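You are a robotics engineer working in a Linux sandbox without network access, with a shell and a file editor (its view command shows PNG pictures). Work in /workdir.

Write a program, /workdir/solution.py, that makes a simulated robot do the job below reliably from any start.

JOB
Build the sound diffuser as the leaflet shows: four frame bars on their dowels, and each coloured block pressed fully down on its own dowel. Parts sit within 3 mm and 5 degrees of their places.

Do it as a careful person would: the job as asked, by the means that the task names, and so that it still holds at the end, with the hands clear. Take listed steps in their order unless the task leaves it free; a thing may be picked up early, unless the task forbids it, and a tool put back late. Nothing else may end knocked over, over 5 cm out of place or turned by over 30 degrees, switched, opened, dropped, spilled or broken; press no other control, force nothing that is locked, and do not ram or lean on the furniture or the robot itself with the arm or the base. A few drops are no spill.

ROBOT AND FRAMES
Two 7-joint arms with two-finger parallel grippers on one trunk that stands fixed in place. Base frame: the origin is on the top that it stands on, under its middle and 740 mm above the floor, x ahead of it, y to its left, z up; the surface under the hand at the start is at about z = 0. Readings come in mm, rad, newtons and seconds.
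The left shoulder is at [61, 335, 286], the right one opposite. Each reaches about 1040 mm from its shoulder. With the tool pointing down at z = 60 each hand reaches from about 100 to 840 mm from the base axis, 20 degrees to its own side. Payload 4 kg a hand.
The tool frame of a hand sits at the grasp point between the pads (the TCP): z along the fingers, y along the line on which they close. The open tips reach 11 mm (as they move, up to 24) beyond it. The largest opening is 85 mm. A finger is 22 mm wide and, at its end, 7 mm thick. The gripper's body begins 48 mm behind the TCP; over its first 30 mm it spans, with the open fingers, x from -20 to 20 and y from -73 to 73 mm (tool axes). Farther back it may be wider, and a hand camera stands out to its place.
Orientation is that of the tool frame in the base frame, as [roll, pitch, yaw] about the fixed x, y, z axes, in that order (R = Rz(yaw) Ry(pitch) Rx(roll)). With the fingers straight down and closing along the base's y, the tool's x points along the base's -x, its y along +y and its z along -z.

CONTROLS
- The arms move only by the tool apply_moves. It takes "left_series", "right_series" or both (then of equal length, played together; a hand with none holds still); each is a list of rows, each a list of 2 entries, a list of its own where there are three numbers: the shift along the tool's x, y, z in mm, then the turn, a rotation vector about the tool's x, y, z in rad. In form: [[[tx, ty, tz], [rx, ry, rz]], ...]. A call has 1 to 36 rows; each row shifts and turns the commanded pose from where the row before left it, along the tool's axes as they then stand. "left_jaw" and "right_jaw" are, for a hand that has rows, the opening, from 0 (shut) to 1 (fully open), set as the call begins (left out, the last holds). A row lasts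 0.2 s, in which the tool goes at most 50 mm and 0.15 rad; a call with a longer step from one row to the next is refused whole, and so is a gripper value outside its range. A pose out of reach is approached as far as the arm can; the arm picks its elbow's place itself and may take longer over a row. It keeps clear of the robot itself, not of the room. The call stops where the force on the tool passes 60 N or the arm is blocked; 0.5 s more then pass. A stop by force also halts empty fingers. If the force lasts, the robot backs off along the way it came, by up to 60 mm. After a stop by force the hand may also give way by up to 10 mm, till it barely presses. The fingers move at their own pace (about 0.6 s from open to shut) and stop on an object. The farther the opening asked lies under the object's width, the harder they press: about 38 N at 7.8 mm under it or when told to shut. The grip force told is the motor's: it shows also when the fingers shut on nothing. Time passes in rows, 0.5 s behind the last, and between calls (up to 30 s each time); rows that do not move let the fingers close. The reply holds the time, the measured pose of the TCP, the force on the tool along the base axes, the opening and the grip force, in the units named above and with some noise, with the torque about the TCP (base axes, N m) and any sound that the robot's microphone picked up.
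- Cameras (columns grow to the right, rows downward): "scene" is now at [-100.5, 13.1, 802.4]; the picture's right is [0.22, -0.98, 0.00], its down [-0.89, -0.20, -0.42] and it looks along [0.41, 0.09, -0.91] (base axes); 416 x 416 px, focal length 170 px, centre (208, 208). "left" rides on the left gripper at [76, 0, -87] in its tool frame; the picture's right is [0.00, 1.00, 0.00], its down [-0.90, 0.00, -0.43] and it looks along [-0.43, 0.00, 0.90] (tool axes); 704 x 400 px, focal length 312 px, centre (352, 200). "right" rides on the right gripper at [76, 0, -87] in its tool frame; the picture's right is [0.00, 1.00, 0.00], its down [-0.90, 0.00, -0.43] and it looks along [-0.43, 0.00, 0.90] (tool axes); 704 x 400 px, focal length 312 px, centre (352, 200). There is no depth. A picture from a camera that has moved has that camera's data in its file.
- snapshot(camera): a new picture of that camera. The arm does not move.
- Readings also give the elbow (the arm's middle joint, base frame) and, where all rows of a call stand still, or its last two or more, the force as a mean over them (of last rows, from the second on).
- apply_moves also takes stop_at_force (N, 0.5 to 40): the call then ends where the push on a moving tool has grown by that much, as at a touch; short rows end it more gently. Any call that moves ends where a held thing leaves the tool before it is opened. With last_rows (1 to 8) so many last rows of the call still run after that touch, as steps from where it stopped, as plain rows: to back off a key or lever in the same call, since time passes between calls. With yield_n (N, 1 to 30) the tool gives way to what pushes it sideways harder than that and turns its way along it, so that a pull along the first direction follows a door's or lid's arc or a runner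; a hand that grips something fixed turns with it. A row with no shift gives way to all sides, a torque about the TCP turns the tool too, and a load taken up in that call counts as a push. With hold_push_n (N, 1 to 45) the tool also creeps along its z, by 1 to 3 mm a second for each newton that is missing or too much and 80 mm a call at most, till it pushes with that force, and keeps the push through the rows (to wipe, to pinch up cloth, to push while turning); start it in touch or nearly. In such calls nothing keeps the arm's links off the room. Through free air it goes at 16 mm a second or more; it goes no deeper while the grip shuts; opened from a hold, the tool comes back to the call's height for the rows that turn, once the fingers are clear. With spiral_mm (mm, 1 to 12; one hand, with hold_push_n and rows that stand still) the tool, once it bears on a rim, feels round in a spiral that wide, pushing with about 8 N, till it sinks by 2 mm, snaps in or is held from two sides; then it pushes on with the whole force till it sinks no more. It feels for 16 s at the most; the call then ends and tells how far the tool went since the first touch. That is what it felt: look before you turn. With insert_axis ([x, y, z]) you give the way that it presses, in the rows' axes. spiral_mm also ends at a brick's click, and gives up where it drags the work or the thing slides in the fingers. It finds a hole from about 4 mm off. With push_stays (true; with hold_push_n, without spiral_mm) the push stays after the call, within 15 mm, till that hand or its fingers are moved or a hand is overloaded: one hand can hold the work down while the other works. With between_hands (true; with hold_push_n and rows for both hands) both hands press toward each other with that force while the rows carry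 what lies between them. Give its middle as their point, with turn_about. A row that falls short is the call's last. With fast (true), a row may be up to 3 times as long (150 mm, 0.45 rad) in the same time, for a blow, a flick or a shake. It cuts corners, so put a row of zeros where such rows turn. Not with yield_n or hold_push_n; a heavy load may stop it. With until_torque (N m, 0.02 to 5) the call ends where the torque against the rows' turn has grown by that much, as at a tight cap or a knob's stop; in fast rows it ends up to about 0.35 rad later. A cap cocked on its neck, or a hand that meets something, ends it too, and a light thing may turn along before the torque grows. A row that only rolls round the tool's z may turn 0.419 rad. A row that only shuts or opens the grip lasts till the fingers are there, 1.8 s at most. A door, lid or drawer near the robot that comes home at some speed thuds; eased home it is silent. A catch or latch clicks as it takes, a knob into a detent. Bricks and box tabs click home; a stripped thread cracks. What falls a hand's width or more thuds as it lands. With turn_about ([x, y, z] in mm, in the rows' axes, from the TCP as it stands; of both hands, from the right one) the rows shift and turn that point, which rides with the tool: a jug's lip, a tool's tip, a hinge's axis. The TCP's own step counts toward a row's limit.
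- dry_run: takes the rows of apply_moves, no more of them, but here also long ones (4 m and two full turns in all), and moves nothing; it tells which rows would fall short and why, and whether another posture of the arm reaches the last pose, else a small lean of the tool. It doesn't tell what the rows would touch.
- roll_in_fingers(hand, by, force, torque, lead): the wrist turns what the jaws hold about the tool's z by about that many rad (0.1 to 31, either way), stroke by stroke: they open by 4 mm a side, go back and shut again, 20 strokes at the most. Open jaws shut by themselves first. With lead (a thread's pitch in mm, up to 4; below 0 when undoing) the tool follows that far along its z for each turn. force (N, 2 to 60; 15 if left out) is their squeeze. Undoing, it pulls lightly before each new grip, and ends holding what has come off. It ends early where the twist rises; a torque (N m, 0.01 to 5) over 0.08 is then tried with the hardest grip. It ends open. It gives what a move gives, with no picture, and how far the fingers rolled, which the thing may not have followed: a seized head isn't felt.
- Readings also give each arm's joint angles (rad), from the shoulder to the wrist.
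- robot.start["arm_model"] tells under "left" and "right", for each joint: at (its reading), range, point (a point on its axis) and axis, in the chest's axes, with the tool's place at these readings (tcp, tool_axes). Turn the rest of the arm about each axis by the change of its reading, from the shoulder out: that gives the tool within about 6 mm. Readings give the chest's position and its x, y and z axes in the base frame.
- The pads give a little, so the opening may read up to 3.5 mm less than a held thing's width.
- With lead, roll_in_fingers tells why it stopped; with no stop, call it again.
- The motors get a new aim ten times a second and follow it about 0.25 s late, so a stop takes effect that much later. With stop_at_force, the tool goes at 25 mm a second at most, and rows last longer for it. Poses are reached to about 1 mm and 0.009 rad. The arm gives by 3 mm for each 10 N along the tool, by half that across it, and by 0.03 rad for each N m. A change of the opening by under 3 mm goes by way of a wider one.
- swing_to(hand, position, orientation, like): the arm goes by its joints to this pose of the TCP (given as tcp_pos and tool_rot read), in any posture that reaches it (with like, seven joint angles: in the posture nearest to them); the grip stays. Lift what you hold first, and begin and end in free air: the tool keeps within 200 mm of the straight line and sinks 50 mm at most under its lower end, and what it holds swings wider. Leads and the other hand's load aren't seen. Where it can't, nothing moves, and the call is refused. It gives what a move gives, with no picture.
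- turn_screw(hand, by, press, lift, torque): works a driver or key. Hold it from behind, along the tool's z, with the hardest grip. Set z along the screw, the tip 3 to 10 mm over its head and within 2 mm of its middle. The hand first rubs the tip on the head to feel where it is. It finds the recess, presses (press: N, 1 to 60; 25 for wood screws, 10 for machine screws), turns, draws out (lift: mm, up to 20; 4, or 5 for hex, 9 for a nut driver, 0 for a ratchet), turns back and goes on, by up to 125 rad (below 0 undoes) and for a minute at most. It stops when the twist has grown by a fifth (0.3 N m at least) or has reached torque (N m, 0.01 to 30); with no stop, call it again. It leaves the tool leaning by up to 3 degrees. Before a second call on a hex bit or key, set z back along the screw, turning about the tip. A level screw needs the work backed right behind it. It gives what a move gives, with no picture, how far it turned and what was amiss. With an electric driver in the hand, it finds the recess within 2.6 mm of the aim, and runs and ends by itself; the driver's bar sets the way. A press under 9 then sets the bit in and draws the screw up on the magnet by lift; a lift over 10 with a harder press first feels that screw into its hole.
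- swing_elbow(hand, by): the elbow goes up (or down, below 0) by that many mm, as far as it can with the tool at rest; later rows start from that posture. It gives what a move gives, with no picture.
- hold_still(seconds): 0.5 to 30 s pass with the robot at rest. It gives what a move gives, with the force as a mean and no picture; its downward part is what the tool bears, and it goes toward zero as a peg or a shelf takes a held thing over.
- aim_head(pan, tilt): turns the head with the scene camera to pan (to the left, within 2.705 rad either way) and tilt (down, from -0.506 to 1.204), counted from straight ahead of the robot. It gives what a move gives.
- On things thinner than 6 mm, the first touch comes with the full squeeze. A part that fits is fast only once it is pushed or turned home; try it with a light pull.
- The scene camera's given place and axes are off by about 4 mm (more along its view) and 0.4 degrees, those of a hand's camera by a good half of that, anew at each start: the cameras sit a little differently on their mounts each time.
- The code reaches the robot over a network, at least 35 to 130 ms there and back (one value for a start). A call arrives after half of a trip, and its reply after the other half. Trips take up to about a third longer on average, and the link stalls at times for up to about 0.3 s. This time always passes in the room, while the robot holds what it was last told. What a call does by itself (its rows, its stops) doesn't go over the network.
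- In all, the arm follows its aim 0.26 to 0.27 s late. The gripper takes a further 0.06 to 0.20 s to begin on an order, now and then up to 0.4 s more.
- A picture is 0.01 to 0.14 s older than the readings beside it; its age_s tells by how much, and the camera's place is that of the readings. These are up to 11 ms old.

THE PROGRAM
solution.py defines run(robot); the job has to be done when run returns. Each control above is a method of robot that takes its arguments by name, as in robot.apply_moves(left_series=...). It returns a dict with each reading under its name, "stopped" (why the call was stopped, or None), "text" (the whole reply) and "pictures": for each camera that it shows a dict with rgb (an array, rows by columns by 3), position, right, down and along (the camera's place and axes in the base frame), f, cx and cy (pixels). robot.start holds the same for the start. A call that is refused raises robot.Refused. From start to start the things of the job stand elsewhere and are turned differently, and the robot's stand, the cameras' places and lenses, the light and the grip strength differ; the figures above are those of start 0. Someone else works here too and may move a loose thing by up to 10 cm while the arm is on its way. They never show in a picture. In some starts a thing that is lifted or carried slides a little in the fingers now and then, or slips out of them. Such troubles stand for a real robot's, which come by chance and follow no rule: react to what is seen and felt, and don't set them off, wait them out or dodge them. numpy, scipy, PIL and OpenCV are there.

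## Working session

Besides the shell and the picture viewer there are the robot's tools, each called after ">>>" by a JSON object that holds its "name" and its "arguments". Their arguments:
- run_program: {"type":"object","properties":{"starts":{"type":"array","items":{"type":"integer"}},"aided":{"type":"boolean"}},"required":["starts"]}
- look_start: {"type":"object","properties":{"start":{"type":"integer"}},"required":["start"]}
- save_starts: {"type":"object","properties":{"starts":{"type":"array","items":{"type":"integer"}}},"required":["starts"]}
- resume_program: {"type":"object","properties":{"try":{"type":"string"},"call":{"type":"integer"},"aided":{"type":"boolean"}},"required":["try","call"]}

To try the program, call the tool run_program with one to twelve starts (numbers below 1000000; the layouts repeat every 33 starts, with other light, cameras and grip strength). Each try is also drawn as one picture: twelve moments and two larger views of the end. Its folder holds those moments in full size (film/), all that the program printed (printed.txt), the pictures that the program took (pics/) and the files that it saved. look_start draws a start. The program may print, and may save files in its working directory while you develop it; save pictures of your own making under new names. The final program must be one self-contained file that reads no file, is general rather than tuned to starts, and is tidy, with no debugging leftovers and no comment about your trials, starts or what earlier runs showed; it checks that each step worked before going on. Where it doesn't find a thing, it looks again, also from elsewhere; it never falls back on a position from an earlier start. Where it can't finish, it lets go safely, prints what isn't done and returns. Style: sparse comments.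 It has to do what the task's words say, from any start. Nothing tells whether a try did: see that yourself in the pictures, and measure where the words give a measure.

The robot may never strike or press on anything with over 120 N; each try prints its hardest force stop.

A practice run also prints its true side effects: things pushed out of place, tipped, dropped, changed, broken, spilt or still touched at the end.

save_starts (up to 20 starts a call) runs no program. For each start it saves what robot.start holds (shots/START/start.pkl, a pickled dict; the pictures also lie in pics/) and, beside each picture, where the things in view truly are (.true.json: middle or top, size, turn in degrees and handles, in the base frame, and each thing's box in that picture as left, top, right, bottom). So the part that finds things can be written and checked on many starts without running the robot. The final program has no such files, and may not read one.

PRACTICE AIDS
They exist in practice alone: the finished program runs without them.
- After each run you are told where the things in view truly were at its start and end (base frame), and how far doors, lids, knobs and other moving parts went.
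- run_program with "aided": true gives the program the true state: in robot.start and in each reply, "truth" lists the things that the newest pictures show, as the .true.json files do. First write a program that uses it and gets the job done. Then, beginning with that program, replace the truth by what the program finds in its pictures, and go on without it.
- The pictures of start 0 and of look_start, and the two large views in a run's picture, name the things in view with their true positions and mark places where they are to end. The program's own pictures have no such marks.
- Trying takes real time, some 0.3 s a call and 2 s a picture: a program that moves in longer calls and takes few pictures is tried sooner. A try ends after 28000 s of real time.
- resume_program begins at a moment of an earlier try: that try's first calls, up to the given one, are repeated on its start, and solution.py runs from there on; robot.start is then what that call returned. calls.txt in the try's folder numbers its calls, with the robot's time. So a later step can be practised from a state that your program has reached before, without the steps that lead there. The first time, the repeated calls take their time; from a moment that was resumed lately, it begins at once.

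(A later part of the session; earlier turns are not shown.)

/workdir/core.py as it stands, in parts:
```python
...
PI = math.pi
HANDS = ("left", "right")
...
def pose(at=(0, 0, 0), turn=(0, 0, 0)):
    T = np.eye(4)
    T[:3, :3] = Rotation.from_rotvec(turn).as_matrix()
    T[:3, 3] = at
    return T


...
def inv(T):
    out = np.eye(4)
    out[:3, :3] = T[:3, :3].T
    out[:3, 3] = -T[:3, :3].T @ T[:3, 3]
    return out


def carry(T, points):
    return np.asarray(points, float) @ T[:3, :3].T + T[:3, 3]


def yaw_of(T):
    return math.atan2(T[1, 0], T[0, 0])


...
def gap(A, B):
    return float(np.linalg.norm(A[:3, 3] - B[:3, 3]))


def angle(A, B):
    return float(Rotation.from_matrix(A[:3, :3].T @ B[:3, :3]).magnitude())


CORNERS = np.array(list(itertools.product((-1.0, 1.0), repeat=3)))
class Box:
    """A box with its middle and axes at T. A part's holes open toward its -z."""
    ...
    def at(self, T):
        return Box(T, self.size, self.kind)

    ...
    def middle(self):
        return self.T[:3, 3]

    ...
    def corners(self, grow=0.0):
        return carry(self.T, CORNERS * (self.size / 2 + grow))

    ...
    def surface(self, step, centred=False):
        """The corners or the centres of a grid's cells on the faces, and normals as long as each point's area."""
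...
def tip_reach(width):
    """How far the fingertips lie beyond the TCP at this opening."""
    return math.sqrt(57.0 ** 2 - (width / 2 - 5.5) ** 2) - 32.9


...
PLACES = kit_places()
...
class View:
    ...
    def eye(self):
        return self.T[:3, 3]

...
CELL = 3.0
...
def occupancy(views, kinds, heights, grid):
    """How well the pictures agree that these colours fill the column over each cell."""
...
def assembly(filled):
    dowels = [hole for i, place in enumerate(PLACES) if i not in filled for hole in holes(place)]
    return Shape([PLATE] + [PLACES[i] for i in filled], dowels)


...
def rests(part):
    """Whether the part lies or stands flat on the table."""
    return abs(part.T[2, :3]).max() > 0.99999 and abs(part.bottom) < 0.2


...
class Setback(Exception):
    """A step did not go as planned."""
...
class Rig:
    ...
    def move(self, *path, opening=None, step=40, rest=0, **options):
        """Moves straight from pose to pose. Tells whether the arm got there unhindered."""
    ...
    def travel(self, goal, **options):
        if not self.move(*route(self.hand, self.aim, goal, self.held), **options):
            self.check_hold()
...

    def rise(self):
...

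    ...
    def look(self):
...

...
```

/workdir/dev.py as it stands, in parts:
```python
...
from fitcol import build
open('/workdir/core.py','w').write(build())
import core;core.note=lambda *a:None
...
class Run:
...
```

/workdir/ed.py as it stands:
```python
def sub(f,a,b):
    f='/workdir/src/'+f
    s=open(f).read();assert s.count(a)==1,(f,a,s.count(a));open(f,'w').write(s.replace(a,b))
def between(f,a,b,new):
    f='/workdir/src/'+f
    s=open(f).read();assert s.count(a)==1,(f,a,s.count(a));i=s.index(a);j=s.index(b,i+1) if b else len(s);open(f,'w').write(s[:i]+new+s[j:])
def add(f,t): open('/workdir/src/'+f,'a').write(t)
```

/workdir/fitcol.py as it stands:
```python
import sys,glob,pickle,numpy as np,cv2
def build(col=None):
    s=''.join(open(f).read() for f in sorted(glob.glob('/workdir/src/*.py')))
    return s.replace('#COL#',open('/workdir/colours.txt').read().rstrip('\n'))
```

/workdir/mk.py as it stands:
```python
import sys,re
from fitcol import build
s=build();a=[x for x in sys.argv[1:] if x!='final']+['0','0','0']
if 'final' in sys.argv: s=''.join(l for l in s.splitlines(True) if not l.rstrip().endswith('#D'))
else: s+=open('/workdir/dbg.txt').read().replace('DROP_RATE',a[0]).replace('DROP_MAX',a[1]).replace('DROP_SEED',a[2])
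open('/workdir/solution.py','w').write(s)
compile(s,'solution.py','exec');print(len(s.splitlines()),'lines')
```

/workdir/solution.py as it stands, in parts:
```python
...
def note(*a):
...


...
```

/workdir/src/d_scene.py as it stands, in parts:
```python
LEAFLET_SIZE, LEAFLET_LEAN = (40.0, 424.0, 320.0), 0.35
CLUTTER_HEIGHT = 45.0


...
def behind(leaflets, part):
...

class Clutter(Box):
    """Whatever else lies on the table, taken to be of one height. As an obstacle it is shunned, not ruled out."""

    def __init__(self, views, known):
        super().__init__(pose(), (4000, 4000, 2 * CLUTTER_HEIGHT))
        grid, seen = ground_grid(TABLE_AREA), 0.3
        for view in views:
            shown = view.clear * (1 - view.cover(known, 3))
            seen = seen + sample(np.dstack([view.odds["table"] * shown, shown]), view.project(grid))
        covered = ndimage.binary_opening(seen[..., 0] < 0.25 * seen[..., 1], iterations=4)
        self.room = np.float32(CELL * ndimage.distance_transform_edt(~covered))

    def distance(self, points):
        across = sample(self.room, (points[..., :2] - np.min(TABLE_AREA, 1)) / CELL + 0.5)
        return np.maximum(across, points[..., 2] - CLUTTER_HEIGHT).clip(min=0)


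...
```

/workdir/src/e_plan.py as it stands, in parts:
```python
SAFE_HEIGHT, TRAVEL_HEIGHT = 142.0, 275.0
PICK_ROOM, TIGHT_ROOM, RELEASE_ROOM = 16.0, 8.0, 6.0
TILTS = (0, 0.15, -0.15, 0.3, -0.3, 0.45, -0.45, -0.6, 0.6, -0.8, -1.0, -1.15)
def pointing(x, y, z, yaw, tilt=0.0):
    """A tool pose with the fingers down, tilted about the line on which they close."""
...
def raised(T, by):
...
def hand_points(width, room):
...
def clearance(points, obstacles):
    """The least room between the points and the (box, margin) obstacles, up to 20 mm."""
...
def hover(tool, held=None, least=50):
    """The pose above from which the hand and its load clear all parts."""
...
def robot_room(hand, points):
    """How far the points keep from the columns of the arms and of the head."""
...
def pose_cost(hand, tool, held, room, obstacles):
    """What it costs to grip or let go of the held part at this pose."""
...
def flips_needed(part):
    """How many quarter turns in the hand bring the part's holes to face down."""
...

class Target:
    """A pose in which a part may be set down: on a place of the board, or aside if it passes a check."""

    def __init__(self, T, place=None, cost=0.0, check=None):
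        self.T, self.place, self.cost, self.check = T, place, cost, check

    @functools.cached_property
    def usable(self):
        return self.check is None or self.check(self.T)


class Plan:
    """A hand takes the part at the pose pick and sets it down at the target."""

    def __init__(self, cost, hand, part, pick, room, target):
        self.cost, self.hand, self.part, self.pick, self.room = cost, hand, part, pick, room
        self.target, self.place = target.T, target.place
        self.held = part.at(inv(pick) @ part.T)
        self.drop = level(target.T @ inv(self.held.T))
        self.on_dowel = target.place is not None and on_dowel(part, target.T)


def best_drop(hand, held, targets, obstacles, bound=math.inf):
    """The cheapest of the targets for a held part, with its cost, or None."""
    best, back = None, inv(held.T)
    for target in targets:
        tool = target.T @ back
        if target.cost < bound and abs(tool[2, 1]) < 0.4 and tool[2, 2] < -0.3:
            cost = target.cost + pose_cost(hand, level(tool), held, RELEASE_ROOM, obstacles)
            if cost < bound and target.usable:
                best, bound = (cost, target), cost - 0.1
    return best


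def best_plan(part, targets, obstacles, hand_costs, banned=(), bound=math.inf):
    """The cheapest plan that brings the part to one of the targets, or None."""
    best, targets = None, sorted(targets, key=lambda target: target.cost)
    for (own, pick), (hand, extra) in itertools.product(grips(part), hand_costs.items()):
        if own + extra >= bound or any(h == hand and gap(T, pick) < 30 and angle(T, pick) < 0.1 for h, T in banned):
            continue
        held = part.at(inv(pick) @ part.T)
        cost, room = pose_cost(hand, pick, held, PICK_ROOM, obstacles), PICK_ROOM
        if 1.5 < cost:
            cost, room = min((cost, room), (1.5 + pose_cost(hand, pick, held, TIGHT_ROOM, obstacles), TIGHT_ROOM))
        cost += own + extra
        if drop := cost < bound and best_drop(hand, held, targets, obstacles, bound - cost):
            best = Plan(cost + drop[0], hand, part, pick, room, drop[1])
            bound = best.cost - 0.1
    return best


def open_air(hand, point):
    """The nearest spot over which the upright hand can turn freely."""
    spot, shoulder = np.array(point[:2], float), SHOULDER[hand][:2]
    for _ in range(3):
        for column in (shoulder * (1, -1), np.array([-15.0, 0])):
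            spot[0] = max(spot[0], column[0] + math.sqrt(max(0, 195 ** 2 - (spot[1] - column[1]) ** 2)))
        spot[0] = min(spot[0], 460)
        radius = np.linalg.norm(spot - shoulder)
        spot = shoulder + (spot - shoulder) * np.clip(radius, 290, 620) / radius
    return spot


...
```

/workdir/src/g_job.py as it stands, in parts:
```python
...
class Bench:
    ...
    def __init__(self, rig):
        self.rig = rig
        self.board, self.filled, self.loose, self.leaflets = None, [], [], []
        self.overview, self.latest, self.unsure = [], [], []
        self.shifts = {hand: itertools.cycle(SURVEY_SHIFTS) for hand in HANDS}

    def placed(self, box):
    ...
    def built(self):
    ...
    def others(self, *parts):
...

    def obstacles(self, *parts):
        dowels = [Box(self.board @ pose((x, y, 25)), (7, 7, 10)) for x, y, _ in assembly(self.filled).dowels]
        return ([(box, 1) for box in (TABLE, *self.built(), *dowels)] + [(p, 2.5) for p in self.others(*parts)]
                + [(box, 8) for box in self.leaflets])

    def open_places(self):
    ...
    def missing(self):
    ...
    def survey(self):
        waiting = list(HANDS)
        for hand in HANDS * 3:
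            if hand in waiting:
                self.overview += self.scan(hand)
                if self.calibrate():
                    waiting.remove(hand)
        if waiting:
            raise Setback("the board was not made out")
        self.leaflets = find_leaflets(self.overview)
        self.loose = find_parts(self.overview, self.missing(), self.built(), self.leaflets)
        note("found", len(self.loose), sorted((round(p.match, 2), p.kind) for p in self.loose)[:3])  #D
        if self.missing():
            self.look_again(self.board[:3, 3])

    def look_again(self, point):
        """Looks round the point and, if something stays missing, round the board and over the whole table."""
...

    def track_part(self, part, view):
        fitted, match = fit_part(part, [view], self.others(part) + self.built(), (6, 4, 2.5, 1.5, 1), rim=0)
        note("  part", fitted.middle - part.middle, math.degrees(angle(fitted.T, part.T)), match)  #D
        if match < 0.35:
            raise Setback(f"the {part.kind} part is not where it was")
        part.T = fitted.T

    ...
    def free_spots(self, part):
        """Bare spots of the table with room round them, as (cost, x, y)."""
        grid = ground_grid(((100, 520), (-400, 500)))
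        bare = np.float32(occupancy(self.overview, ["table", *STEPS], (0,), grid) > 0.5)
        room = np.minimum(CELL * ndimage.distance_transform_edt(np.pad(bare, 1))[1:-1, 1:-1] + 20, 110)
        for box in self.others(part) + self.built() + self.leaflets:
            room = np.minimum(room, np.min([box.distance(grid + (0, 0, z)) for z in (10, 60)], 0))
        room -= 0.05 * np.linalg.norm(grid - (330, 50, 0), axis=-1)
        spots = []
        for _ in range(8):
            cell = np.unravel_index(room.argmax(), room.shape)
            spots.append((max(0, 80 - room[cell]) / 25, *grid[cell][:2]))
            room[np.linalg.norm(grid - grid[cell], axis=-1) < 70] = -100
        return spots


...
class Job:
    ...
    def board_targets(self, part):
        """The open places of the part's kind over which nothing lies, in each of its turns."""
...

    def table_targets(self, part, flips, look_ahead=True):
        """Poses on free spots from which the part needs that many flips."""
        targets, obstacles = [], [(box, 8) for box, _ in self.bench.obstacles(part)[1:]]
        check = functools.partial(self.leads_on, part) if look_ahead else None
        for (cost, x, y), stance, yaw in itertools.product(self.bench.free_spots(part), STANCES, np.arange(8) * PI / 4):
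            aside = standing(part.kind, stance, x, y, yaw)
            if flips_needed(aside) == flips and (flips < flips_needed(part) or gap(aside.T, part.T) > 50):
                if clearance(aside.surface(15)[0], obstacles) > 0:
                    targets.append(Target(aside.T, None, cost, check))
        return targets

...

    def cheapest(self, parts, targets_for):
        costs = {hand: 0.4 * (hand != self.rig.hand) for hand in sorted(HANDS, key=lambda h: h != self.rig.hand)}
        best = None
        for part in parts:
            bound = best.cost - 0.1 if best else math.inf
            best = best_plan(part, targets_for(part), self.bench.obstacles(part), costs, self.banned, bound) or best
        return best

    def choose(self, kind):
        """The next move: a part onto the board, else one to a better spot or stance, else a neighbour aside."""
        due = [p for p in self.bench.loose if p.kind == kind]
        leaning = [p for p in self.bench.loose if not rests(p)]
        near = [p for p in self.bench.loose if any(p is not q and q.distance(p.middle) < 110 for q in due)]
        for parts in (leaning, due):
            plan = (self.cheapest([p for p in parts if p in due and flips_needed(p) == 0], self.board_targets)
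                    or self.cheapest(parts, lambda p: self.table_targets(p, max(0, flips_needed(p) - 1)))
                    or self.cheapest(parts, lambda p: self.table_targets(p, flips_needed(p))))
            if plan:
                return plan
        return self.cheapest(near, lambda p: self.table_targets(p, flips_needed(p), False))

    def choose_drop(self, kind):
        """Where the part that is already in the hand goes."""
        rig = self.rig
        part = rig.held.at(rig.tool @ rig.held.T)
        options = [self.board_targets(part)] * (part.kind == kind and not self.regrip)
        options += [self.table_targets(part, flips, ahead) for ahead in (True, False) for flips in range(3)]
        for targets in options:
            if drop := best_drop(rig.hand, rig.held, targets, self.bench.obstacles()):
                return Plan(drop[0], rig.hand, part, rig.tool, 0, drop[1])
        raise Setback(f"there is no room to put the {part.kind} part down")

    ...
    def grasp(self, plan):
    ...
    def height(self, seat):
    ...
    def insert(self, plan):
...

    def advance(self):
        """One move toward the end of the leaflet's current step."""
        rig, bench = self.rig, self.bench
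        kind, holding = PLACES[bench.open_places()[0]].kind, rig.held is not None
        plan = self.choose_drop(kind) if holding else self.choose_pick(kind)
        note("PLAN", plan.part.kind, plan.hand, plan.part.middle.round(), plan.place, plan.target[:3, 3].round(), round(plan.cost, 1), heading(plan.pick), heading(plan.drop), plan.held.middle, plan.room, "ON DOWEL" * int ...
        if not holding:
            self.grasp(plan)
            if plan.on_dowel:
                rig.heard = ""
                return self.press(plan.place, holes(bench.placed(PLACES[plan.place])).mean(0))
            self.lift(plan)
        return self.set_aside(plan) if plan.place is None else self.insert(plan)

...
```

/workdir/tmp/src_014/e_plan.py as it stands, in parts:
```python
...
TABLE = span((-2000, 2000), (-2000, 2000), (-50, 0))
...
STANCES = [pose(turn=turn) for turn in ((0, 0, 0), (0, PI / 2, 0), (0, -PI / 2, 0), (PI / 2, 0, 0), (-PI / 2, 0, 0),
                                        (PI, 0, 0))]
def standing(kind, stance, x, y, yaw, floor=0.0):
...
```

View /workdir/tmp/m.png

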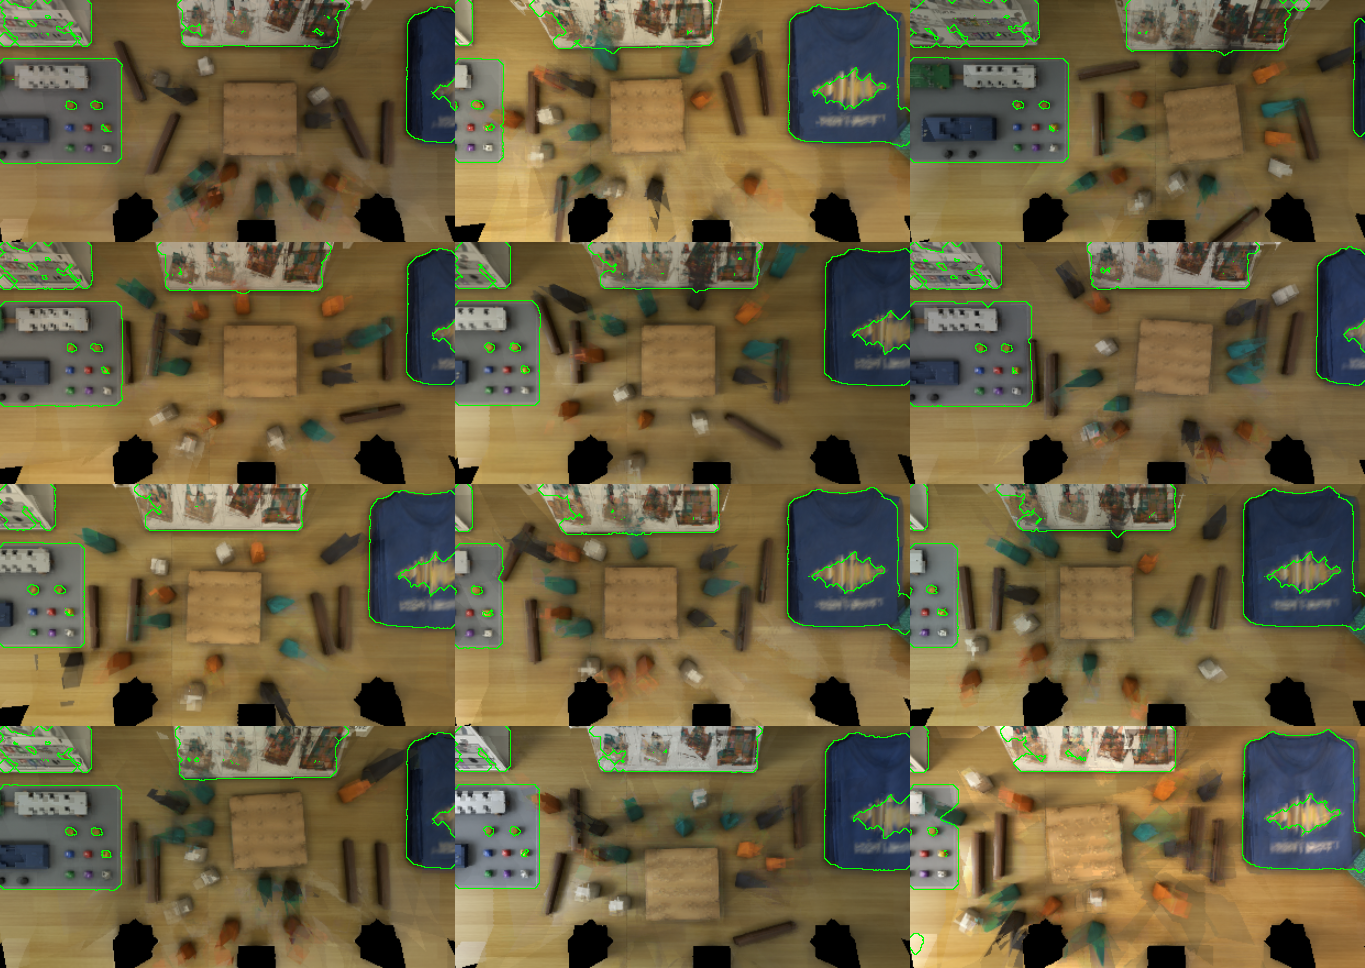

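```bash
cd /workdir && cat > tmp/e1.py <<'EOF'
import sys;sys.path.insert(0,'/workdir')
from ed import *
sub('d_scene.py','''        self.room = np.float32(CELL * ndimage.distance_transform_edt(~covered))
''','''        self.room = np.float32(CELL * ndimage.distance_transform_edt(~ndimage.binary_fill_holes(covered)))
''')
sub('d_scene.py','''        return np.maximum(across, points[..., 2] - CLUTTER_HEIGHT).clip(min=0)
''','''        return np.maximum(across, points[..., 2] / 6)
''')
sub('d_scene.py','''    """Whatever else lies on the table, taken to be of one height. As an obstacle it is shunned, not ruled out."""''',
 '''    """Whatever else lies on the table. Its height is not known, so it is shunned the more the lower one gets."""''')
sub('d_scene.py','(4000, 4000, 2 * CLUTTER_HEIGHT))','(4000, 4000, 100))')
sub('d_scene.py','CLUTTER_HEIGHT = 45.0\n','')
sub('e_plan.py','''def open_air(''','''def shoves(part):
    """Poses in which the shut fingers touch one of the part's sides, with the way in which they push it."""
    for axis, sign, side, tilt in itertools.product(range(3), (1, -1), (1, -1), (0, 0.3, -0.3)):
        way, face = sign * part.T[:3, axis] * (1, 1, 0), part.corners()[CORNERS[:, axis] == -sign]
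        if np.linalg.norm(way) > 0.6:
            way /= np.linalg.norm(way)
            tip = face.mean(0) + way * (min((face - face.mean(0)) @ way) - 14)
            tool = pointing(*tip[:2], face[:, 2].min() + 7, math.atan2(way[1], way[0]) + side * PI / 2, tilt)
            yield tool @ pose((0, 0, -tip_reach(0))), way


def best_shove(part, obstacles, banned, check):
    """The cheapest plan that pushes the part to a spot which passes the check, or None."""
    plans, nothing, points = [], Box(np.eye(4), (0, 0, 0)), part.surface(9)[0]
    beside = [(box, -1.5) for box, _ in obstacles if box is not TABLE]
    for (tool, way), hand in itertools.product(shoves(part), HANDS):
        if is_banned(hand, tool, banned) or part.distance(carry(tool, hand_points(0, 0))).min() < -1:
            continue
        cost = pose_cost(hand, pose(-SHOVE_ROOM * way) @ tool, nothing, 0, obstacles)
        for length in range(10, 151, 10):
            cost = max(cost, pose_cost(hand, pose(length * way) @ tool, nothing, 0, obstacles))
            if cost == math.inf or clearance(points + length * way, beside) < 0:
                break
            if length % 50 == 0:
                plans.append(Shove(cost + length / 100, hand, part, tool, 0, Target(pose(length * way) @ part.T)))
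    return next((plan for plan in sorted(plans, key=lambda plan: plan.cost) if check(plan.target)), None)


def open_air(''')
sub('e_plan.py','''def best_drop(''','''class Shove(Plan):
    """A hand pushes the part, from the pose pick, out of a spot where the fingers have no room."""


def is_banned(hand, tool, banned):
    return any(h == hand and gap(T, tool) < 30 and angle(T, tool) < 0.1 for h, T in banned)


def best_drop(''')
sub('e_plan.py','any(h == hand and gap(T, pick) < 30 and angle(T, pick) < 0.1 for h, T in banned)','is_banned(hand, pick, banned)')
sub('e_plan.py','PICK_ROOM, TIGHT_ROOM, RELEASE_ROOM = 16.0, 8.0, 6.0','PICK_ROOM, TIGHT_ROOM, RELEASE_ROOM, SHOVE_ROOM = 16.0, 8.0, 6.0, 7.0')

sub('g_job.py','self.board, self.filled, self.loose, self.leaflets = None, [], [], []','self.board, self.clutter, self.filled, self.loose, self.leaflets = None, None, [], [], []')
sub('g_job.py','''    def obstacles(self, *parts):
        dowels = [Box(self.board @ pose((x, y, 25)), (7, 7, 10)) for x, y, _ in assembly(self.filled).dowels]
        return ([(box, 1) for box in (TABLE, *self.built(), *dowels)] + [(p, 2.5) for p in self.others(*parts)]
                + [(box, 8) for box in self.leaflets])
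''','''    def obstacles(self, *parts, clutter=False):
        """All things but these parts, each with the margin to keep from it."""
        dowels = [Box(self.board @ pose((x, y, 25)), (7, 7, 10)) for x, y, _ in assembly(self.filled).dowels]
        return ([(box, 1) for box in (TABLE, *self.built(), *dowels)] + [(p, 2.5) for p in self.others(*parts)]
                + [(box, 8) for box in self.leaflets] + [(self.clutter, 0)] * clutter)
''')
sub('g_job.py','''        if self.missing():
            self.look_again(self.board[:3, 3])
''','''        self.clutter = Clutter(self.overview, self.loose + self.built())
        if self.missing():
            self.look_again(self.board[:3, 3])
''')
between('g_job.py','''        bare = np.float32(occupancy(self.overview''','''        for box in self.others(part) + self.built() + self.leaflets:''','''        room = np.minimum(self.clutter.distance(grid) - 15, 110)
''')
sub('g_job.py','''    def track_part(self, part, view):
''','''    def track_part(self, part, view):
        if view.eye[2] < 1.5 * part.top:  # A level view does not tell how far off a tall part stands.
            return
''')
sub('g_job.py','''        targets, obstacles = [], [(box, 8) for box, _ in self.bench.obstacles(part)[1:]]
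''','''        obstacles = [(box, 8) for box, _ in self.bench.obstacles(part, clutter=True) if box is not TABLE]
        targets = []
''')
sub('g_job.py','''            best = best_plan(part, targets_for(part), self.bench.obstacles(part), costs, self.banned, bound) or best
''','''            obstacles = self.bench.obstacles(part, clutter=targets_for != self.board_targets)
            best = best_plan(part, targets_for(part), obstacles, costs, self.banned, bound) or best
''')
sub('g_job.py','''        """The next move: a part onto the board, else one to a better spot or stance, else a neighbour aside."""''','''        """The next move: a part onto the board, else to a better spot or stance, else a neighbour aside, or a push."""''')
sub('g_job.py','''        return self.cheapest(near, lambda p: self.table_targets(p, flips_needed(p), False))''','''        pushes = (best_shove(p, self.bench.obstacles(p), self.banned, functools.partial(self.is_freed, p)) for p in due)
        plan = self.cheapest(near, lambda p: self.table_targets(p, flips_needed(p), False))
        return plan or next(filter(None, pushes), None)''')
sub('g_job.py','''    def cheapest(''','''    def is_freed(self, part, T):
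        """Whether the part can be taken once it has been pushed to T, with no clutter in its way."""
        clutter, aside = self.bench.clutter, part.at(T)
        if clutter.distance(aside.surface(15)[0]).min() < min(5, clutter.distance(part.surface(15)[0]).min()):
            return False
        targets = self.table_targets(part, flips_needed(part), False)
        return best_plan(aside, targets, self.bench.obstacles(part), dict.fromkeys(HANDS, 0)) is not None

    def cheapest(''')
sub('g_job.py','''best_drop(rig.hand, rig.held, targets, self.bench.obstacles()):''','''best_drop(rig.hand, rig.held, targets, self.bench.obstacles(clutter=True)):''')
sub('g_job.py','''    def advance(self):''','''    def shove(self, plan):
        rig, bench, part = self.rig, self.bench, plan.part
        back = pose(SHOVE_ROOM * (plan.pick - plan.drop)[:3, 3] / gap(plan.pick, plan.drop))
        rig.travel(hover(plan.pick), opening=0)
        bench.track_part(part, rig.look())
        start = back @ part.T @ inv(plan.held.T)
        rig.move(raised(start, 100))
        if not rig.move(start, stop_at_force=5):
            raise Setback("the fingers met something on the way down")
        rig.move(plan.drop, stop_at_force=6)
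        part.T = pose((rig.tool - plan.pick)[:3, 3] * (1, 1, 0)) @ part.T
        rig.move(back @ rig.aim)
        rig.rise()
        bench.look_again(part.middle)

    def advance(self):''')
sub('g_job.py','''        if not holding:
            self.grasp(plan)''','''        if isinstance(plan, Shove):
            return self.shove(plan)
        if not holding:
            self.grasp(plan)''')
sub('g_job.py','note("PLAN", plan.part.kind,','note("PLAN", plan.part.kind + "(push)" * isinstance(plan, Shove),')
EOF
python tmp/e1.py
cat > t13.py <<'EOF'
from dev import *
import types
def job_at(R,i):
    v=R[i]
    j=Job(types.SimpleNamespace(start={}));b=j.bench;j.rig.hand=v.hand
    b.board,b.filled,b.loose,b.leaflets=v.board,list(v.filled),v.loose,v.leaflets
    k=next(R[i] for i in range(14,40) if len(R[i].loose)>=18)
    b.clutter=Clutter([R[k] for k in range(14)],k.loose+k.built)
    return j
def chain(j,p):
    t=time.time();out=[];saved=[(o,o.T) for o in j.bench.loose];ok=False
    for n in range(10):
        plan=j.choose(p.kind)
        if not plan:out.append('NONE');break
        out.append(f"{'' if plan.part is p else plan.part.kind+'-'}{'push-'*isinstance(plan,Shove)}{plan.hand[0]}{flips_needed(plan.part)}>{flips_needed(plan.part.at(plan.target))}({plan.cost:.1f})");plan.part.T=plan.target
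        if plan.place is not None:ok=True;break
    for o,T in saved:o.T=T
    print(p.kind,p.middle.round(),round(yaw_of(p.T),2),' '.join(out),round(time.time()-t),flush=True);return ok
if __name__=='__main__':
    R=Run(sys.argv[1]);j=job_at(R,int(sys.argv[2]));rng=np.random.default_rng(1);kind=sys.argv[3]
    p=[q for q in j.bench.loose if q.kind==kind][0]
    j.bench.loose=[q for q in j.bench.loose if q.kind!=kind or q is p]
    if not int(sys.argv[4]):chain(j,p)
    for trial in range(int(sys.argv[4])):
        while True:
            q=standing(kind,STANCES[rng.choice([0,3,4,5] if kind=='bar' else [1,2,3,4,5])],rng.uniform(0,560),rng.uniform(-450,500),rng.uniform(0,6.3))
            c=clearance(q.surface(9)[0],j.bench.obstacles(p)[1:])
            if -1<c<8 and j.bench.clutter.distance(q.corners()).min()>0 and not behind(j.bench.leaflets,q) and min(robot_room(h,q.surface(9)[0]) for h in HANDS)>-15:break
        p.T=q.T;chain(j,p)
EOF
python t13.py 016_start19 -1 teal 0;  python t13.py 016_start19 -1 teal 14 > tmp/o1 & python t13.py 016_start18 35 bar 14; wait; cat tmp/o1
```

```text
teal [281. 294.  18.] 0.0 push-r1>1(2.6) r1>1(1.4) r1>0(4.3) r0>0(3.5) 17
teal [358. 315.  18.] -0.21 l1>0(4.0) l0>0(0.8) 6
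teal [175.  98.  18.] -0.16 r1>0(5.0) l0>0(0.8) 3
teal [156. 226.  18.] 1.37 r1>1(1.2) l1>0(4.2) l0>0(0.8) 10
teal [235.  -1.  18.] -1.24 r1>0(5.9) r0>0(3.5) 2
teal [468. 437.  18.] 2.81 l1>1(0.7) l1>0(4.5) l0>0(0.8) 14
teal [ 449. -134.   18.] 2.14 l1>0(3.7) l0>0(1.5) 4
teal [523. 454.  18.] 3.06 l1>1(3.2) l1>0(6.5) l0>0(1.4) 7
teal [560. 456.  42.] -2.08 l2>1(9.2) l1>0(4.0) l0>0(0.8) 11
teal [314. 314.  18.] -2.16 l1>1(1.1) l1>0(6.5) l0>0(1.4) 10
teal [209. 263.  18.] 0.83 r1>1(1.4) l1>0(6.9) l0>0(0.8) 14
teal [378. 303.  18.] 0.33 l1>1(3.3) l1>0(4.2) l0>0(0.8) 15
teal [214. 138.  18.] 0.13 black-r0>0(0.4) push-r1>1(1.2) r1>1(0.8) r1>0(4.4) l0>0(0.8) 16
teal [195.  99.  18.] -2.17 l1>0(4.0) l0>0(0.8) 3
teal [417.  56.  18.] -0.14 l1>1(0.9) l1>0(4.5) l0>0(0.8) 20Traceback (most recent call last):
  File "/workdir/t13.py", line 20, in <module>
    R=Run(sys.argv[1]);j=job_at(R,int(sys.argv[2]));rng=np.random.default_rng(1);kind=sys.argv[3]
  File "/workdir/dev.py", line 50, in __init__
    s.dir=sorted(glob.glob(f'/workdir/runs/{pat}' if 'start' in pat else f'/workdir/runs/{pat}*'))[-1];s.D=pickle.load(open(s.dir+'/views.pkl','rb'));s.cams={h:Camera(h) for h in HANDS}
                                                                                                                                                                                   ^^^^^
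NameError: name 'HANDS' is not defined
```

```bash
cd /workdir && sed -i "s|^open('/workdir/core.py','w').write(build())|if open('/workdir/core.py').read()!=build():open('/workdir/core.py','w').write(build())|" dev.py && python -c "import dev" && (python t13.py 016_start16 16 white 25 > tmp/o1 & python t13.py 016_start18 35 bar 16; wait; cat tmp/o1)
```

```text
bar [ 114. -201.    9.] -1.56 teal-r0>0(0.0) teal-r0>0(0.3) r2>1(9.6) l1>0(7.3) l0>0(4.2) 13
bar [ 225. -170.    9.] -0.95 r2>1(6.8) l1>0(7.5) l0>0(2.8) 6
bar [482. 246.   9.] -2.49 l2>1(4.8) r1>0(8.9) r0>0(9.2) 9
bar [296. 131.   9.] 0.21 r0>0(2.3) 1
bar [ 347. -212.    9.] 2.52 r2>1(6.5) r1>0(6.9) r0>0(9.2) 8
bar [ 303. -247.    9.] -1.38 r0>0(3.3) 1
bar [246. 151.   9.] 2.4 r2>1(4.1) r1>0(6.9) r0>0(9.2) 7
bar [ 386. -243.    9.] 2.21 r2>1(4.4) l1>0(7.5) l0>0(2.8) 7
bar [ 203. -175.    9.] -1.75 l2>2(1.2) r2>1(6.5) r1>0(6.9) r0>0(9.2) 14
bar [338. 158.   9.] 2.72 r0>0(2.4) 1
bar [  47. -151.    9.] -1.75 l2>2(3.5) r2>1(6.5) r1>0(6.9) r0>0(9.2) 13
bar [ 259. -199.    9.] -0.2 l2>1(6.6) l1>0(6.6) r0>0(2.4) 9
bar [333.  98.   9.] -0.05 white-r0>0(0.0) teal-r0>0(0.0) black-r0>0(0.2) orange-r0>0(0.3) orange-r0>0(1.0) push-r2>2(1.4) r2>1(7.4) r1>0(9.1) r0>0(2.4) 47
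bar [ 77. -11.   9.] -0.99 teal-r0>0(0.0) l2>2(3.0) l2>1(5.9) r1>0(8.4) r0>0(2.4) 19
bar [348. 147.   9.] 0.01 r2>1(4.0) r1>0(6.9) r0>0(9.2) 11
bar [540. 265.   9.] 2.9 l0>0(3.4) 1
white [ 236. -349.   18.] -2.29 l1>1(3.0) l1>0(8.1) l0>0(1.3) 7
white [350. 209.  18.] -3.0 r2>2(1.2) r2>2(1.3) r2>2(0.7) r2>2(1.3) r2>2(0.7) r2>2(1.3) r2>2(0.7) r2>2(1.3) r2>2(0.7) r2>2(1.3) 53
white [173. -74.  18.] -0.36 r2>2(1.1) r2>2(1.3) r2>2(0.7) r2>2(1.3) r2>2(0.7) r2>2(1.3) r2>2(0.7) r2>2(1.3) r2>2(0.7) r2>2(1.3) 53
white [160. 261.  18.] 2.79 orange-r0>0(0.0) teal-r0>0(0.3) r1>1(3.0) l1>0(6.2) l0>0(0.6) 9
white [ 426. -425.   18.] 2.81 r1>1(6.2) r1>0(5.6) r0>0(0.3) 11
white [ 267. -329.   18.] 1.4 r1>1(4.7) r1>0(4.8) r0>0(0.3) 7
white [364. 126.  18.] 0.21 r1>1(1.9) r1>0(5.6) r0>0(0.3) 14
white [312.  24.  18.] 2.67 l1>1(3.6) l1>0(8.1) l0>0(1.3) 14
white [  29. -249.   18.] 0.87 l2>2(5.2) r2>2(1.3) r2>2(0.7) r2>2(1.3) r2>2(0.7) r2>2(1.3) r2>2(0.7) r2>2(1.3) r2>2(0.7) r2>2(1.3) 48
white [ 279. -415.   18.] -1.03 r1>1(1.9) l1>0(8.1) l0>0(1.3) 6
white [ 466. -110.   18.] -0.33 r1>1(4.6) l1>0(8.1) l0>0(1.3) 5
white [216. 133.  18.] 1.58 r1>1(2.3) l1>0(8.1) l0>0(1.3) 4
white [ 321. -325.   18.] -1.77 r2>2(4.5) r2>2(1.3) r2>2(0.7) r2>2(1.3) r2>2(0.7) r2>2(1.3) r2>2(0.7) r2>2(1.3) r2>2(0.7) r2>2(1.3) 49
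white [ 201. -367.   18.] 2.33 r1>1(2.6) l1>0(8.1) l0>0(1.3) 5
white [335.  24.  18.] 2.61 r1>1(3.2) l1>0(8.1) l0>0(1.3) 7
white [ 281. -235.   18.] 0.59 l1>1(4.8) l1>0(8.1) l0>0(1.3) 6
white [ 290. -328.   18.] -2.98 r1>1(2.3) l1>0(8.1) l0>0(1.3) 7
white [485. 419.  18.] -2.3 l1>0(8.1) l0>0(1.3) 1
white [ 386. -243.   18.] 2.21 l1>1(3.8) r1>0(4.7) r0>0(0.3) 4
white [ 215. -225.   18.] 0.22 l1>1(1.4) l1>0(8.1) l0>0(1.3) 6
white [ 195. -371.   18.] -2.19 r1>0(4.7) r0>0(0.3) 1
white [ 426. -300.   18.] 1.26 r2>2(3.8) r2>2(1.3) r2>2(0.7) r2>2(1.3) r2>2(0.7) r2>2(1.3) r2>2(0.7) r2>2(1.3) r2>2(0.7) r2>2(1.3) 49
white [ 203. -175.   18.] -1.75 r1>0(5.2) r0>0(0.3) 1
white [530. 314.  18.] 1.8 l1>1(2.6) l1>0(8.1) l0>0(1.3) 6
white [ 187. -147.   18.] -1.29 l1>1(3.2) r1>0(4.7) r0>0(0.3) 5
```

```bash
cd /workdir && cat > tmp/e1.py <<'EOF'
import sys;sys.path.insert(0,'/workdir')
from ed import *
between('e_plan.py','class Target:','class Plan:','''class Target:
    """A pose in which a part may be set down: on a place of the board, or aside, to be taken on from there."""

    def __init__(self, T, place=None, cost=0.0, look_ahead=None):
        self.T, self.place, self.cost, self.look_ahead = T, place, cost, look_ahead

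    @functools.cached_property
    def onward_cost(self):
        return self.look_ahead(self.T) if self.look_ahead else 0.0


''')
sub('e_plan.py','''            if cost < bound and target.usable:
''','''            if cost < bound and (cost := cost + target.onward_cost) < bound:
''')
between('g_job.py','    def table_targets(','    def is_freed(','''    def table_targets(self, part, flips, ahead=True):
        """Poses on free spots from which the part needs that many flips."""
        obstacles = [(box, 8) for box, _ in self.bench.obstacles(part, clutter=True) if box is not TABLE]
        targets, look_ahead = [], functools.partial(self.onward_cost, part) if ahead else None
        for (cost, x, y), stance, yaw in itertools.product(self.bench.free_spots(part), STANCES, np.arange(8) * PI / 4):
            aside = standing(part.kind, stance, x, y, yaw)
            if flips_needed(aside) == flips and (flips < flips_needed(part) or gap(aside.T, part.T) > 50):
                if clearance(aside.surface(15)[0], obstacles) > 0:
                    targets.append(Target(aside.T, None, cost, look_ahead))
        return targets

    def onward_cost(self, part, T):
        """How hard it is to bring the part a step nearer to the board once it stands at T."""
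        flips = flips_needed(part.at(T))
        targets = self.table_targets(part, flips - 1, False) if flips else self.board_targets(part)
        obstacles = self.bench.obstacles(part, clutter=flips > 0)
        if plan := best_plan(part.at(T), targets, obstacles, dict.fromkeys(HANDS, 0)):
            return 0 if flips else plan.cost
        return 8 if flips < flips_needed(part) else math.inf

''')
between('g_job.py','    def choose(self, kind):','    def choose_drop(','''    def choose(self, kind):
        """The next move: a part onto the board, else to a better stance or spot, else a push, else a neighbour aside."""
        bench = self.bench
        due = [p for p in bench.loose if p.kind == kind]
        for parts in ([p for p in bench.loose if not rests(p)], due):
            plan = (self.cheapest([p for p in parts if p in due and flips_needed(p) == 0], self.board_targets)
                    or self.cheapest(parts, lambda p: self.table_targets(p, max(0, flips_needed(p) - 1)))
                    or self.cheapest(parts, lambda p: self.table_targets(p, flips_needed(p))))
            if plan:
                return plan
        for part in due:
            if plan := best_shove(part, bench.obstacles(part), self.banned, functools.partial(self.is_freed, part)):
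                return plan
        for crowded in (due, [bench.placed(PLACES[i]) for i in bench.open_places() if PLACES[i].kind == kind]):
            near = [p for p in bench.loose if any(p is not q and q.distance(p.middle) < 110 for q in crowded)]
            if due and (plan := self.cheapest(near, lambda p: self.table_targets(p, flips_needed(p), False))):
                return plan
        return None

''')
between('g_job.py','    def is_freed(','    def cheapest(','''    def is_freed(self, part, T):
        """Whether a push to T keeps the part off the clutter and gives the fingers room that they lack now."""
        clutter, obstacles = self.bench.clutter, self.bench.obstacles(part)
        if clutter.distance(part.at(T).surface(15)[0]).min() < min(5, clutter.distance(part.surface(15)[0]).min()):
            return False
        targets, hands = self.table_targets(part, flips_needed(part), False), dict.fromkeys(HANDS, 0)
        return best_plan(part.at(T), targets, obstacles, hands) and not best_plan(part, targets, obstacles, hands, self.banned)

''')
EOF
python tmp/e1.py; python -c "import dev" && (python t13.py 016_start16 16 white 10 > tmp/o1 & python t13.py 016_start18 35 bar 16; wait; cat tmp/o1)
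```

```text
bar [ 114. -201.    9.] -1.56 teal-r0>0(0.0) teal-r0>0(0.3) r2>1(9.6) l1>0(11.1) l0>0(4.2) 11
bar [ 225. -170.    9.] -0.95 r2>1(6.8) l1>0(9.9) l0>0(2.8) 6
bar [482. 246.   9.] -2.49 l2>1(4.8) r1>0(13.4) r0>0(2.4) 9
bar [296. 131.   9.] 0.21 r0>0(2.3) 1
bar [ 347. -212.    9.] 2.52 r2>1(6.5) r1>0(10.0) r0>0(2.4) 11
bar [ 303. -247.    9.] -1.38 r0>0(3.3) 1
bar [246. 151.   9.] 2.4 r2>1(4.1) r1>0(10.1) r0>0(2.4) 8
bar [ 386. -243.    9.] 2.21 r2>1(4.4) l1>0(9.9) l0>0(2.8) 7
bar [ 203. -175.    9.] -1.75 l2>2(1.2) r2>1(6.5) r1>0(9.6) r0>0(2.4) 14
bar [338. 158.   9.] 2.72 r0>0(2.4) 1
bar [  47. -151.    9.] -1.75 l2>2(3.5) r2>1(6.5) r1>0(9.6) r0>0(2.4) 13
bar [ 259. -199.    9.] -0.2 l2>1(6.6) l1>0(9.0) r0>0(2.4) 7
bar [333.  98.   9.] -0.05 white-r0>0(0.0) teal-r0>0(0.0) push-r2>2(2.0) r2>1(7.4) r1>0(13.8) l0>0(4.9) 24
bar [ 77. -11.   9.] -0.99 teal-r0>0(0.0) l2>2(3.0) l2>1(5.9) r1>0(10.8) r0>0(2.4) 17
bar [348. 147.   9.] 0.01 r2>1(4.0) r1>0(9.6) r0>0(2.4) 9
bar [540. 265.   9.] 2.9 l0>0(3.4) 0
white [ 236. -349.   18.] -2.29 l1>1(3.0) l1>0(8.7) r0>0(0.3) 7
white [350. 209.  18.] -3.0 l2>1(16.4) r1>1(1.1) r1>0(4.9) r0>0(0.3) 6
white [173. -74.  18.] -0.36 r2>1(13.2) r1>1(1.4) r1>0(5.7) r0>0(0.3) 8
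white [160. 261.  18.] 2.79 orange-r0>0(0.0) teal-r0>0(0.3) r1>1(3.0) l1>0(6.3) l0>0(0.6) 9
white [ 426. -425.   18.] 2.81 r1>1(6.2) r1>0(5.7) r0>0(0.3) 10
white [ 267. -329.   18.] 1.4 r1>1(4.7) r1>0(4.9) r0>0(0.3) 6
white [364. 126.  18.] 0.21 r1>1(1.9) r1>0(5.7) r0>0(0.3) 12
white [312.  24.  18.] 2.67 l1>1(3.6) l1>0(8.7) r0>0(0.3) 12
white [  29. -249.   18.] 0.87 l2>1(19.5) r1>1(1.1) r1>0(4.9) r0>0(0.3) 8
white [ 279. -415.   18.] -1.03 r1>1(1.9) l1>0(8.7) r0>0(0.3) 6
```

```bash
cd /workdir && cat >> dbg.txt <<'EOF'
    choose, pushed = job.choose, set()

    def pushing(kind):
        for part in [p for p in job.bench.loose if p.kind == kind and DROP_SEED >= 100 and (kind not in pushed)]:
            if plan := best_shove(part, job.bench.obstacles(part), job.banned, lambda T: job.bench.clutter.distance(part.at(T).corners()).min() > 5 and T[0, 3] > 120):
                pushed.add(kind)
                return plan
        return choose(kind)
    job.choose = pushing
EOF
python mk.py 0.25 6 101
```

```text
1804 lines
```

>>> {"name": "run_program", "arguments": {"starts": [19,20,21]}}

```text
start 19: the program ran to its end; ended at 1769 s after 820 calls; force stops 0; side effects: none; picture: runs/017_start19/film.png
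truly, at the start (base frame, mm): diffuser back board middle [332.0, 175.0, 15.0], turned -88.0 degrees; frame bar middle [367.0, 478.0, 9.0], turned -180.0 degrees; frame bar middle [363.0, -52.0, 9.0], turned -166.0 degrees; frame bar middle [84.0, 410.0, 9.0], turned -6.0 degrees; frame bar middle [417.0, -137.0, 9.0], turned -173.0 degrees; white block middle [233.0, 448.0, 18.0], turned -2.0 degrees; white block middle [139.0, 254.0, 18.0], turned -15.0 degrees; white block middle [331.0, 425.0, 18.0], turned -77.0 degrees; orange block middle [146.0, -103.0, 30.0], turned -176.0 degrees; orange block middle [424.0, 413.0, 30.0], turned 159.0 degrees; orange block middle [373.0, 34.0, 30.0], turned 39.0 degrees; orange block middle [321.0, 535.0, 30.0], turned 141.0 degrees; teal block middle [467.0, 70.0, 43.0], turned -101.0 degrees; teal block middle [288.0, 326.0, 43.0], turned 29.0 degrees; teal block middle [474.0, 273.0, 43.0], turned 80.0 degrees; teal block middle [177.0, 326.0, 43.0], turned 51.0 degrees
truly, at the end (base frame, mm): diffuser back board middle [333.0, 173.0, 15.0], turned -87.0 degrees; frame bar middle [345.0, 88.0, 29.0], turned -177.0 degrees; frame bar middle [417.0, 186.0, 29.0], turned 93.0 degrees; frame bar middle [319.0, 257.0, 29.0], turned 3.0 degrees; frame bar middle [249.0, 160.0, 29.0], turned -88.0 degrees; white block middle [67.0, 251.0, 18.0], turned 59.0 degrees; white block middle [138.0, 261.0, 18.0], turned -37.0 degrees; white block middle [349.0, 230.0, 38.0], turned -177.0 degrees; orange block middle [146.0, -103.0, 30.0], turned -176.0 degrees; orange block middle [424.0, 413.0, 30.0], turned 159.0 degrees; orange block middle [373.0, -93.0, 30.0], turned 0.0 degrees; orange block middle [382.0, 563.0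, 30.0], turned 122.0 degrees; teal block middle [466.0, 2.0, 18.0], turned 0.0 degrees; teal block middle [288.0, 326.0, 43.0], turned 29.0 degrees; teal block middle [474.0, 273.0, 43.0], turned 80.0 degrees; teal block middle [263.0, -35.0, 43.0], turned 45.0 degrees
bar slipped out; bar slipped out; bar slipped out; fingers did not close on bar; DROP bar bar slipped out; DROP bar bar slipped out; DROP bar bar slipped out; DROP white white slipped out; bar did not go onto its dowel; white is not where it was; teal slipped out; DROP teal teal slipped out; teal slipped out; no white can be taken; no white can be taken; no white can be taken; no white can be taken; no white can be taken; no white can be taken; Stopped: no white part can be taken
Not fitted: white, white, orange, orange, orange, orange, teal, teal, teal, teal, black, black, black

start 20: the program ran to its end; ended at 1473 s after 599 calls; force stops 0; side effects: none; picture: runs/017_start20/film.png
truly, at the start (base frame, mm): diffuser back board middle [296.0, 185.0, 15.0], turned -92.0 degrees; frame bar middle [287.0, 463.0, 9.0], turned -8.0 degrees; frame bar middle [288.0, -86.0, 9.0], turned -176.0 degrees; frame bar middle [244.0, 544.0, 9.0], turned 177.0 degrees; frame bar middle [294.0, -141.0, 9.0], turned 178.0 degrees; white block middle [412.0, 441.0, 18.0], turned -177.0 degrees; white block middle [465.0, 166.0, 18.0], turned 105.0 degrees; white block middle [506.0, 469.0, 18.0], turned -78.0 degrees; orange block middle [460.0, -25.0, 30.0], turned -150.0 degrees; orange block middle [469.0, 54.0, 30.0], turned -134.0 degrees; orange block middle [471.0, 350.0, 30.0], turned -87.0 degrees; teal block middle [235.0, 29.0, 43.0], turned 6.0 degrees; teal block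 middle [144.0, 350.0, 43.0], turned -52.0 degrees; teal block middle [462.0, 259.0, 43.0], turned 105.0 degrees; teal block middle [339.0, 341.0, 43.0], turned 166.0 degrees; black block middle [360.0, -28.0, 55.0], turned -69.0 degrees
truly, at the end (base frame, mm): diffuser back board middle [296.0, 186.0, 15.0], turned -92.0 degrees; frame bar middle [287.0, 463.0, 9.0], turned -8.0 degrees; frame bar middle [380.0, 191.0, 29.0], turned -92.0 degrees; frame bar middle [297.0, 484.0, 9.0], turned 172.0 degrees; frame bar middle [211.0, 180.0, 29.0], turned 88.0 degrees; white block middle [177.0, -165.0, 18.0], turned 172.0 degrees; white block middle [403.0, -120.0, 18.0], turned -90.0 degrees; white block middle [506.0, 469.0, 18.0], turned -78.0 degrees; orange block middle [460.0, -25.0, 30.0], turned -150.0 degrees; orange block middle [505.0, -114.0, 30.0], turned -180.0 degrees; orange block middle [471.0, 350.0, 30.0], turned -87.0 degrees; teal block middle [103.0, 76.0, 43.0], turned -90.0 degrees; teal block middle [144.0, 350.0, 43.0], turned -52.0 degrees; teal block middle [370.0, 360.0, 43.0], turned 90.0 degrees; teal block middle [263.0, -85.0, 43.0], turned 90.0 degrees; black block middle [360.0, -27.0, 55.0], turned -69.0 degrees
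bar slipped out; DROP bar bar slipped out; bar slipped out; bar slipped out; bar slipped out; DROP bar bar slipped out; DROP white white slipped out; Stopped: no headway was made
Not fitted: bar, bar, white, white, white, orange, orange, orange, orange, teal, teal, teal, teal, black, black, black

start 21: the program ran to its end; ended at 1073 s after 335 calls; force stops 0; side effects: none; picture: runs/017_start21/film.png
truly, at the start (base frame, mm): diffuser back board middle [272.0, 135.0, 15.0], turned -88.0 degrees; frame bar middle [270.0, 412.0, 9.0], turned -180.0 degrees; frame bar middle [118.0, -67.0, 9.0], turned 95.0 degrees; frame bar middle [182.0, 489.0, 9.0], turned 162.0 degrees; frame bar middle [269.0, -198.0, 9.0], turned 177.0 degrees; white block middle [333.0, 360.0, 18.0], turned 173.0 degrees; white block middle [223.0, -2.0, 18.0], turned -17.0 degrees; white block middle [99.0, 202.0, 18.0], turned 9.0 degrees; orange block middle [307.0, -121.0, 30.0], turned 41.0 degrees; orange block middle [391.0, 334.0, 30.0], turned -74.0 degrees; orange block middle [435.0, 260.0, 30.0], turned 95.0 degrees; orange block middle [228.0, 359.0, 30.0], turned -66.0 degrees; teal block middle [393.0, -156.0, 43.0], turned -65.0 degrees; teal block middle [177.0, 287.0, 43.0], turned -35.0 degrees; teal block middle [409.0, 123.0, 43.0], turned -15.0 degrees; teal block middle [424.0, 428.0, 43.0], turned 155.0 degrees
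truly, at the end (base frame, mm): diffuser back board middle [272.0, 135.0, 15.0], turned -88.0 degrees; frame bar middle [375.0, 407.0, 9.0], turned -180.0 degrees; frame bar middle [279.0, 65.0, 29.0], turned -178.0 degrees; frame bar middle [138.0, 504.0, 9.0], turned 163.0 degrees; frame bar middle [261.0, 219.0, 29.0], turned -179.0 degrees; white block middle [504.0, -168.0, 18.0], turned -180.0 degrees; white block middle [99.0, -2.0, 18.0], turned -179.0 degrees; white block middle [99.0, 202.0, 18.0], turned 9.0 degrees; orange block middle [307.0, -121.0, 30.0], turned 41.0 degrees; orange block middle [222.0, -172.0, 30.0], turned -90.0 degrees; orange block middle [435.0, 260.0, 30.0], turned 95.0 degrees; orange block middle [105.0, -234.0, 30.0], turned -46.0 degrees; teal block middle [400.0, -165.0, 43.0], turned -72.0 degrees; teal block middle [177.0, 287.0, 43.0], turned -35.0 degrees; teal block middle [142.0, -109.0, 43.0], turned -90.0 degrees; teal block middle [97.0, 98.0, 18.0], turned 45.0 degrees
DROP bar bar slipped out; DROP white white slipped out; teal slipped out; Stopped: no headway was made
Not fitted: bar, bar, bar, white, white, white, orange, orange, orange, orange, teal, teal, teal, teal, black, black, black
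```

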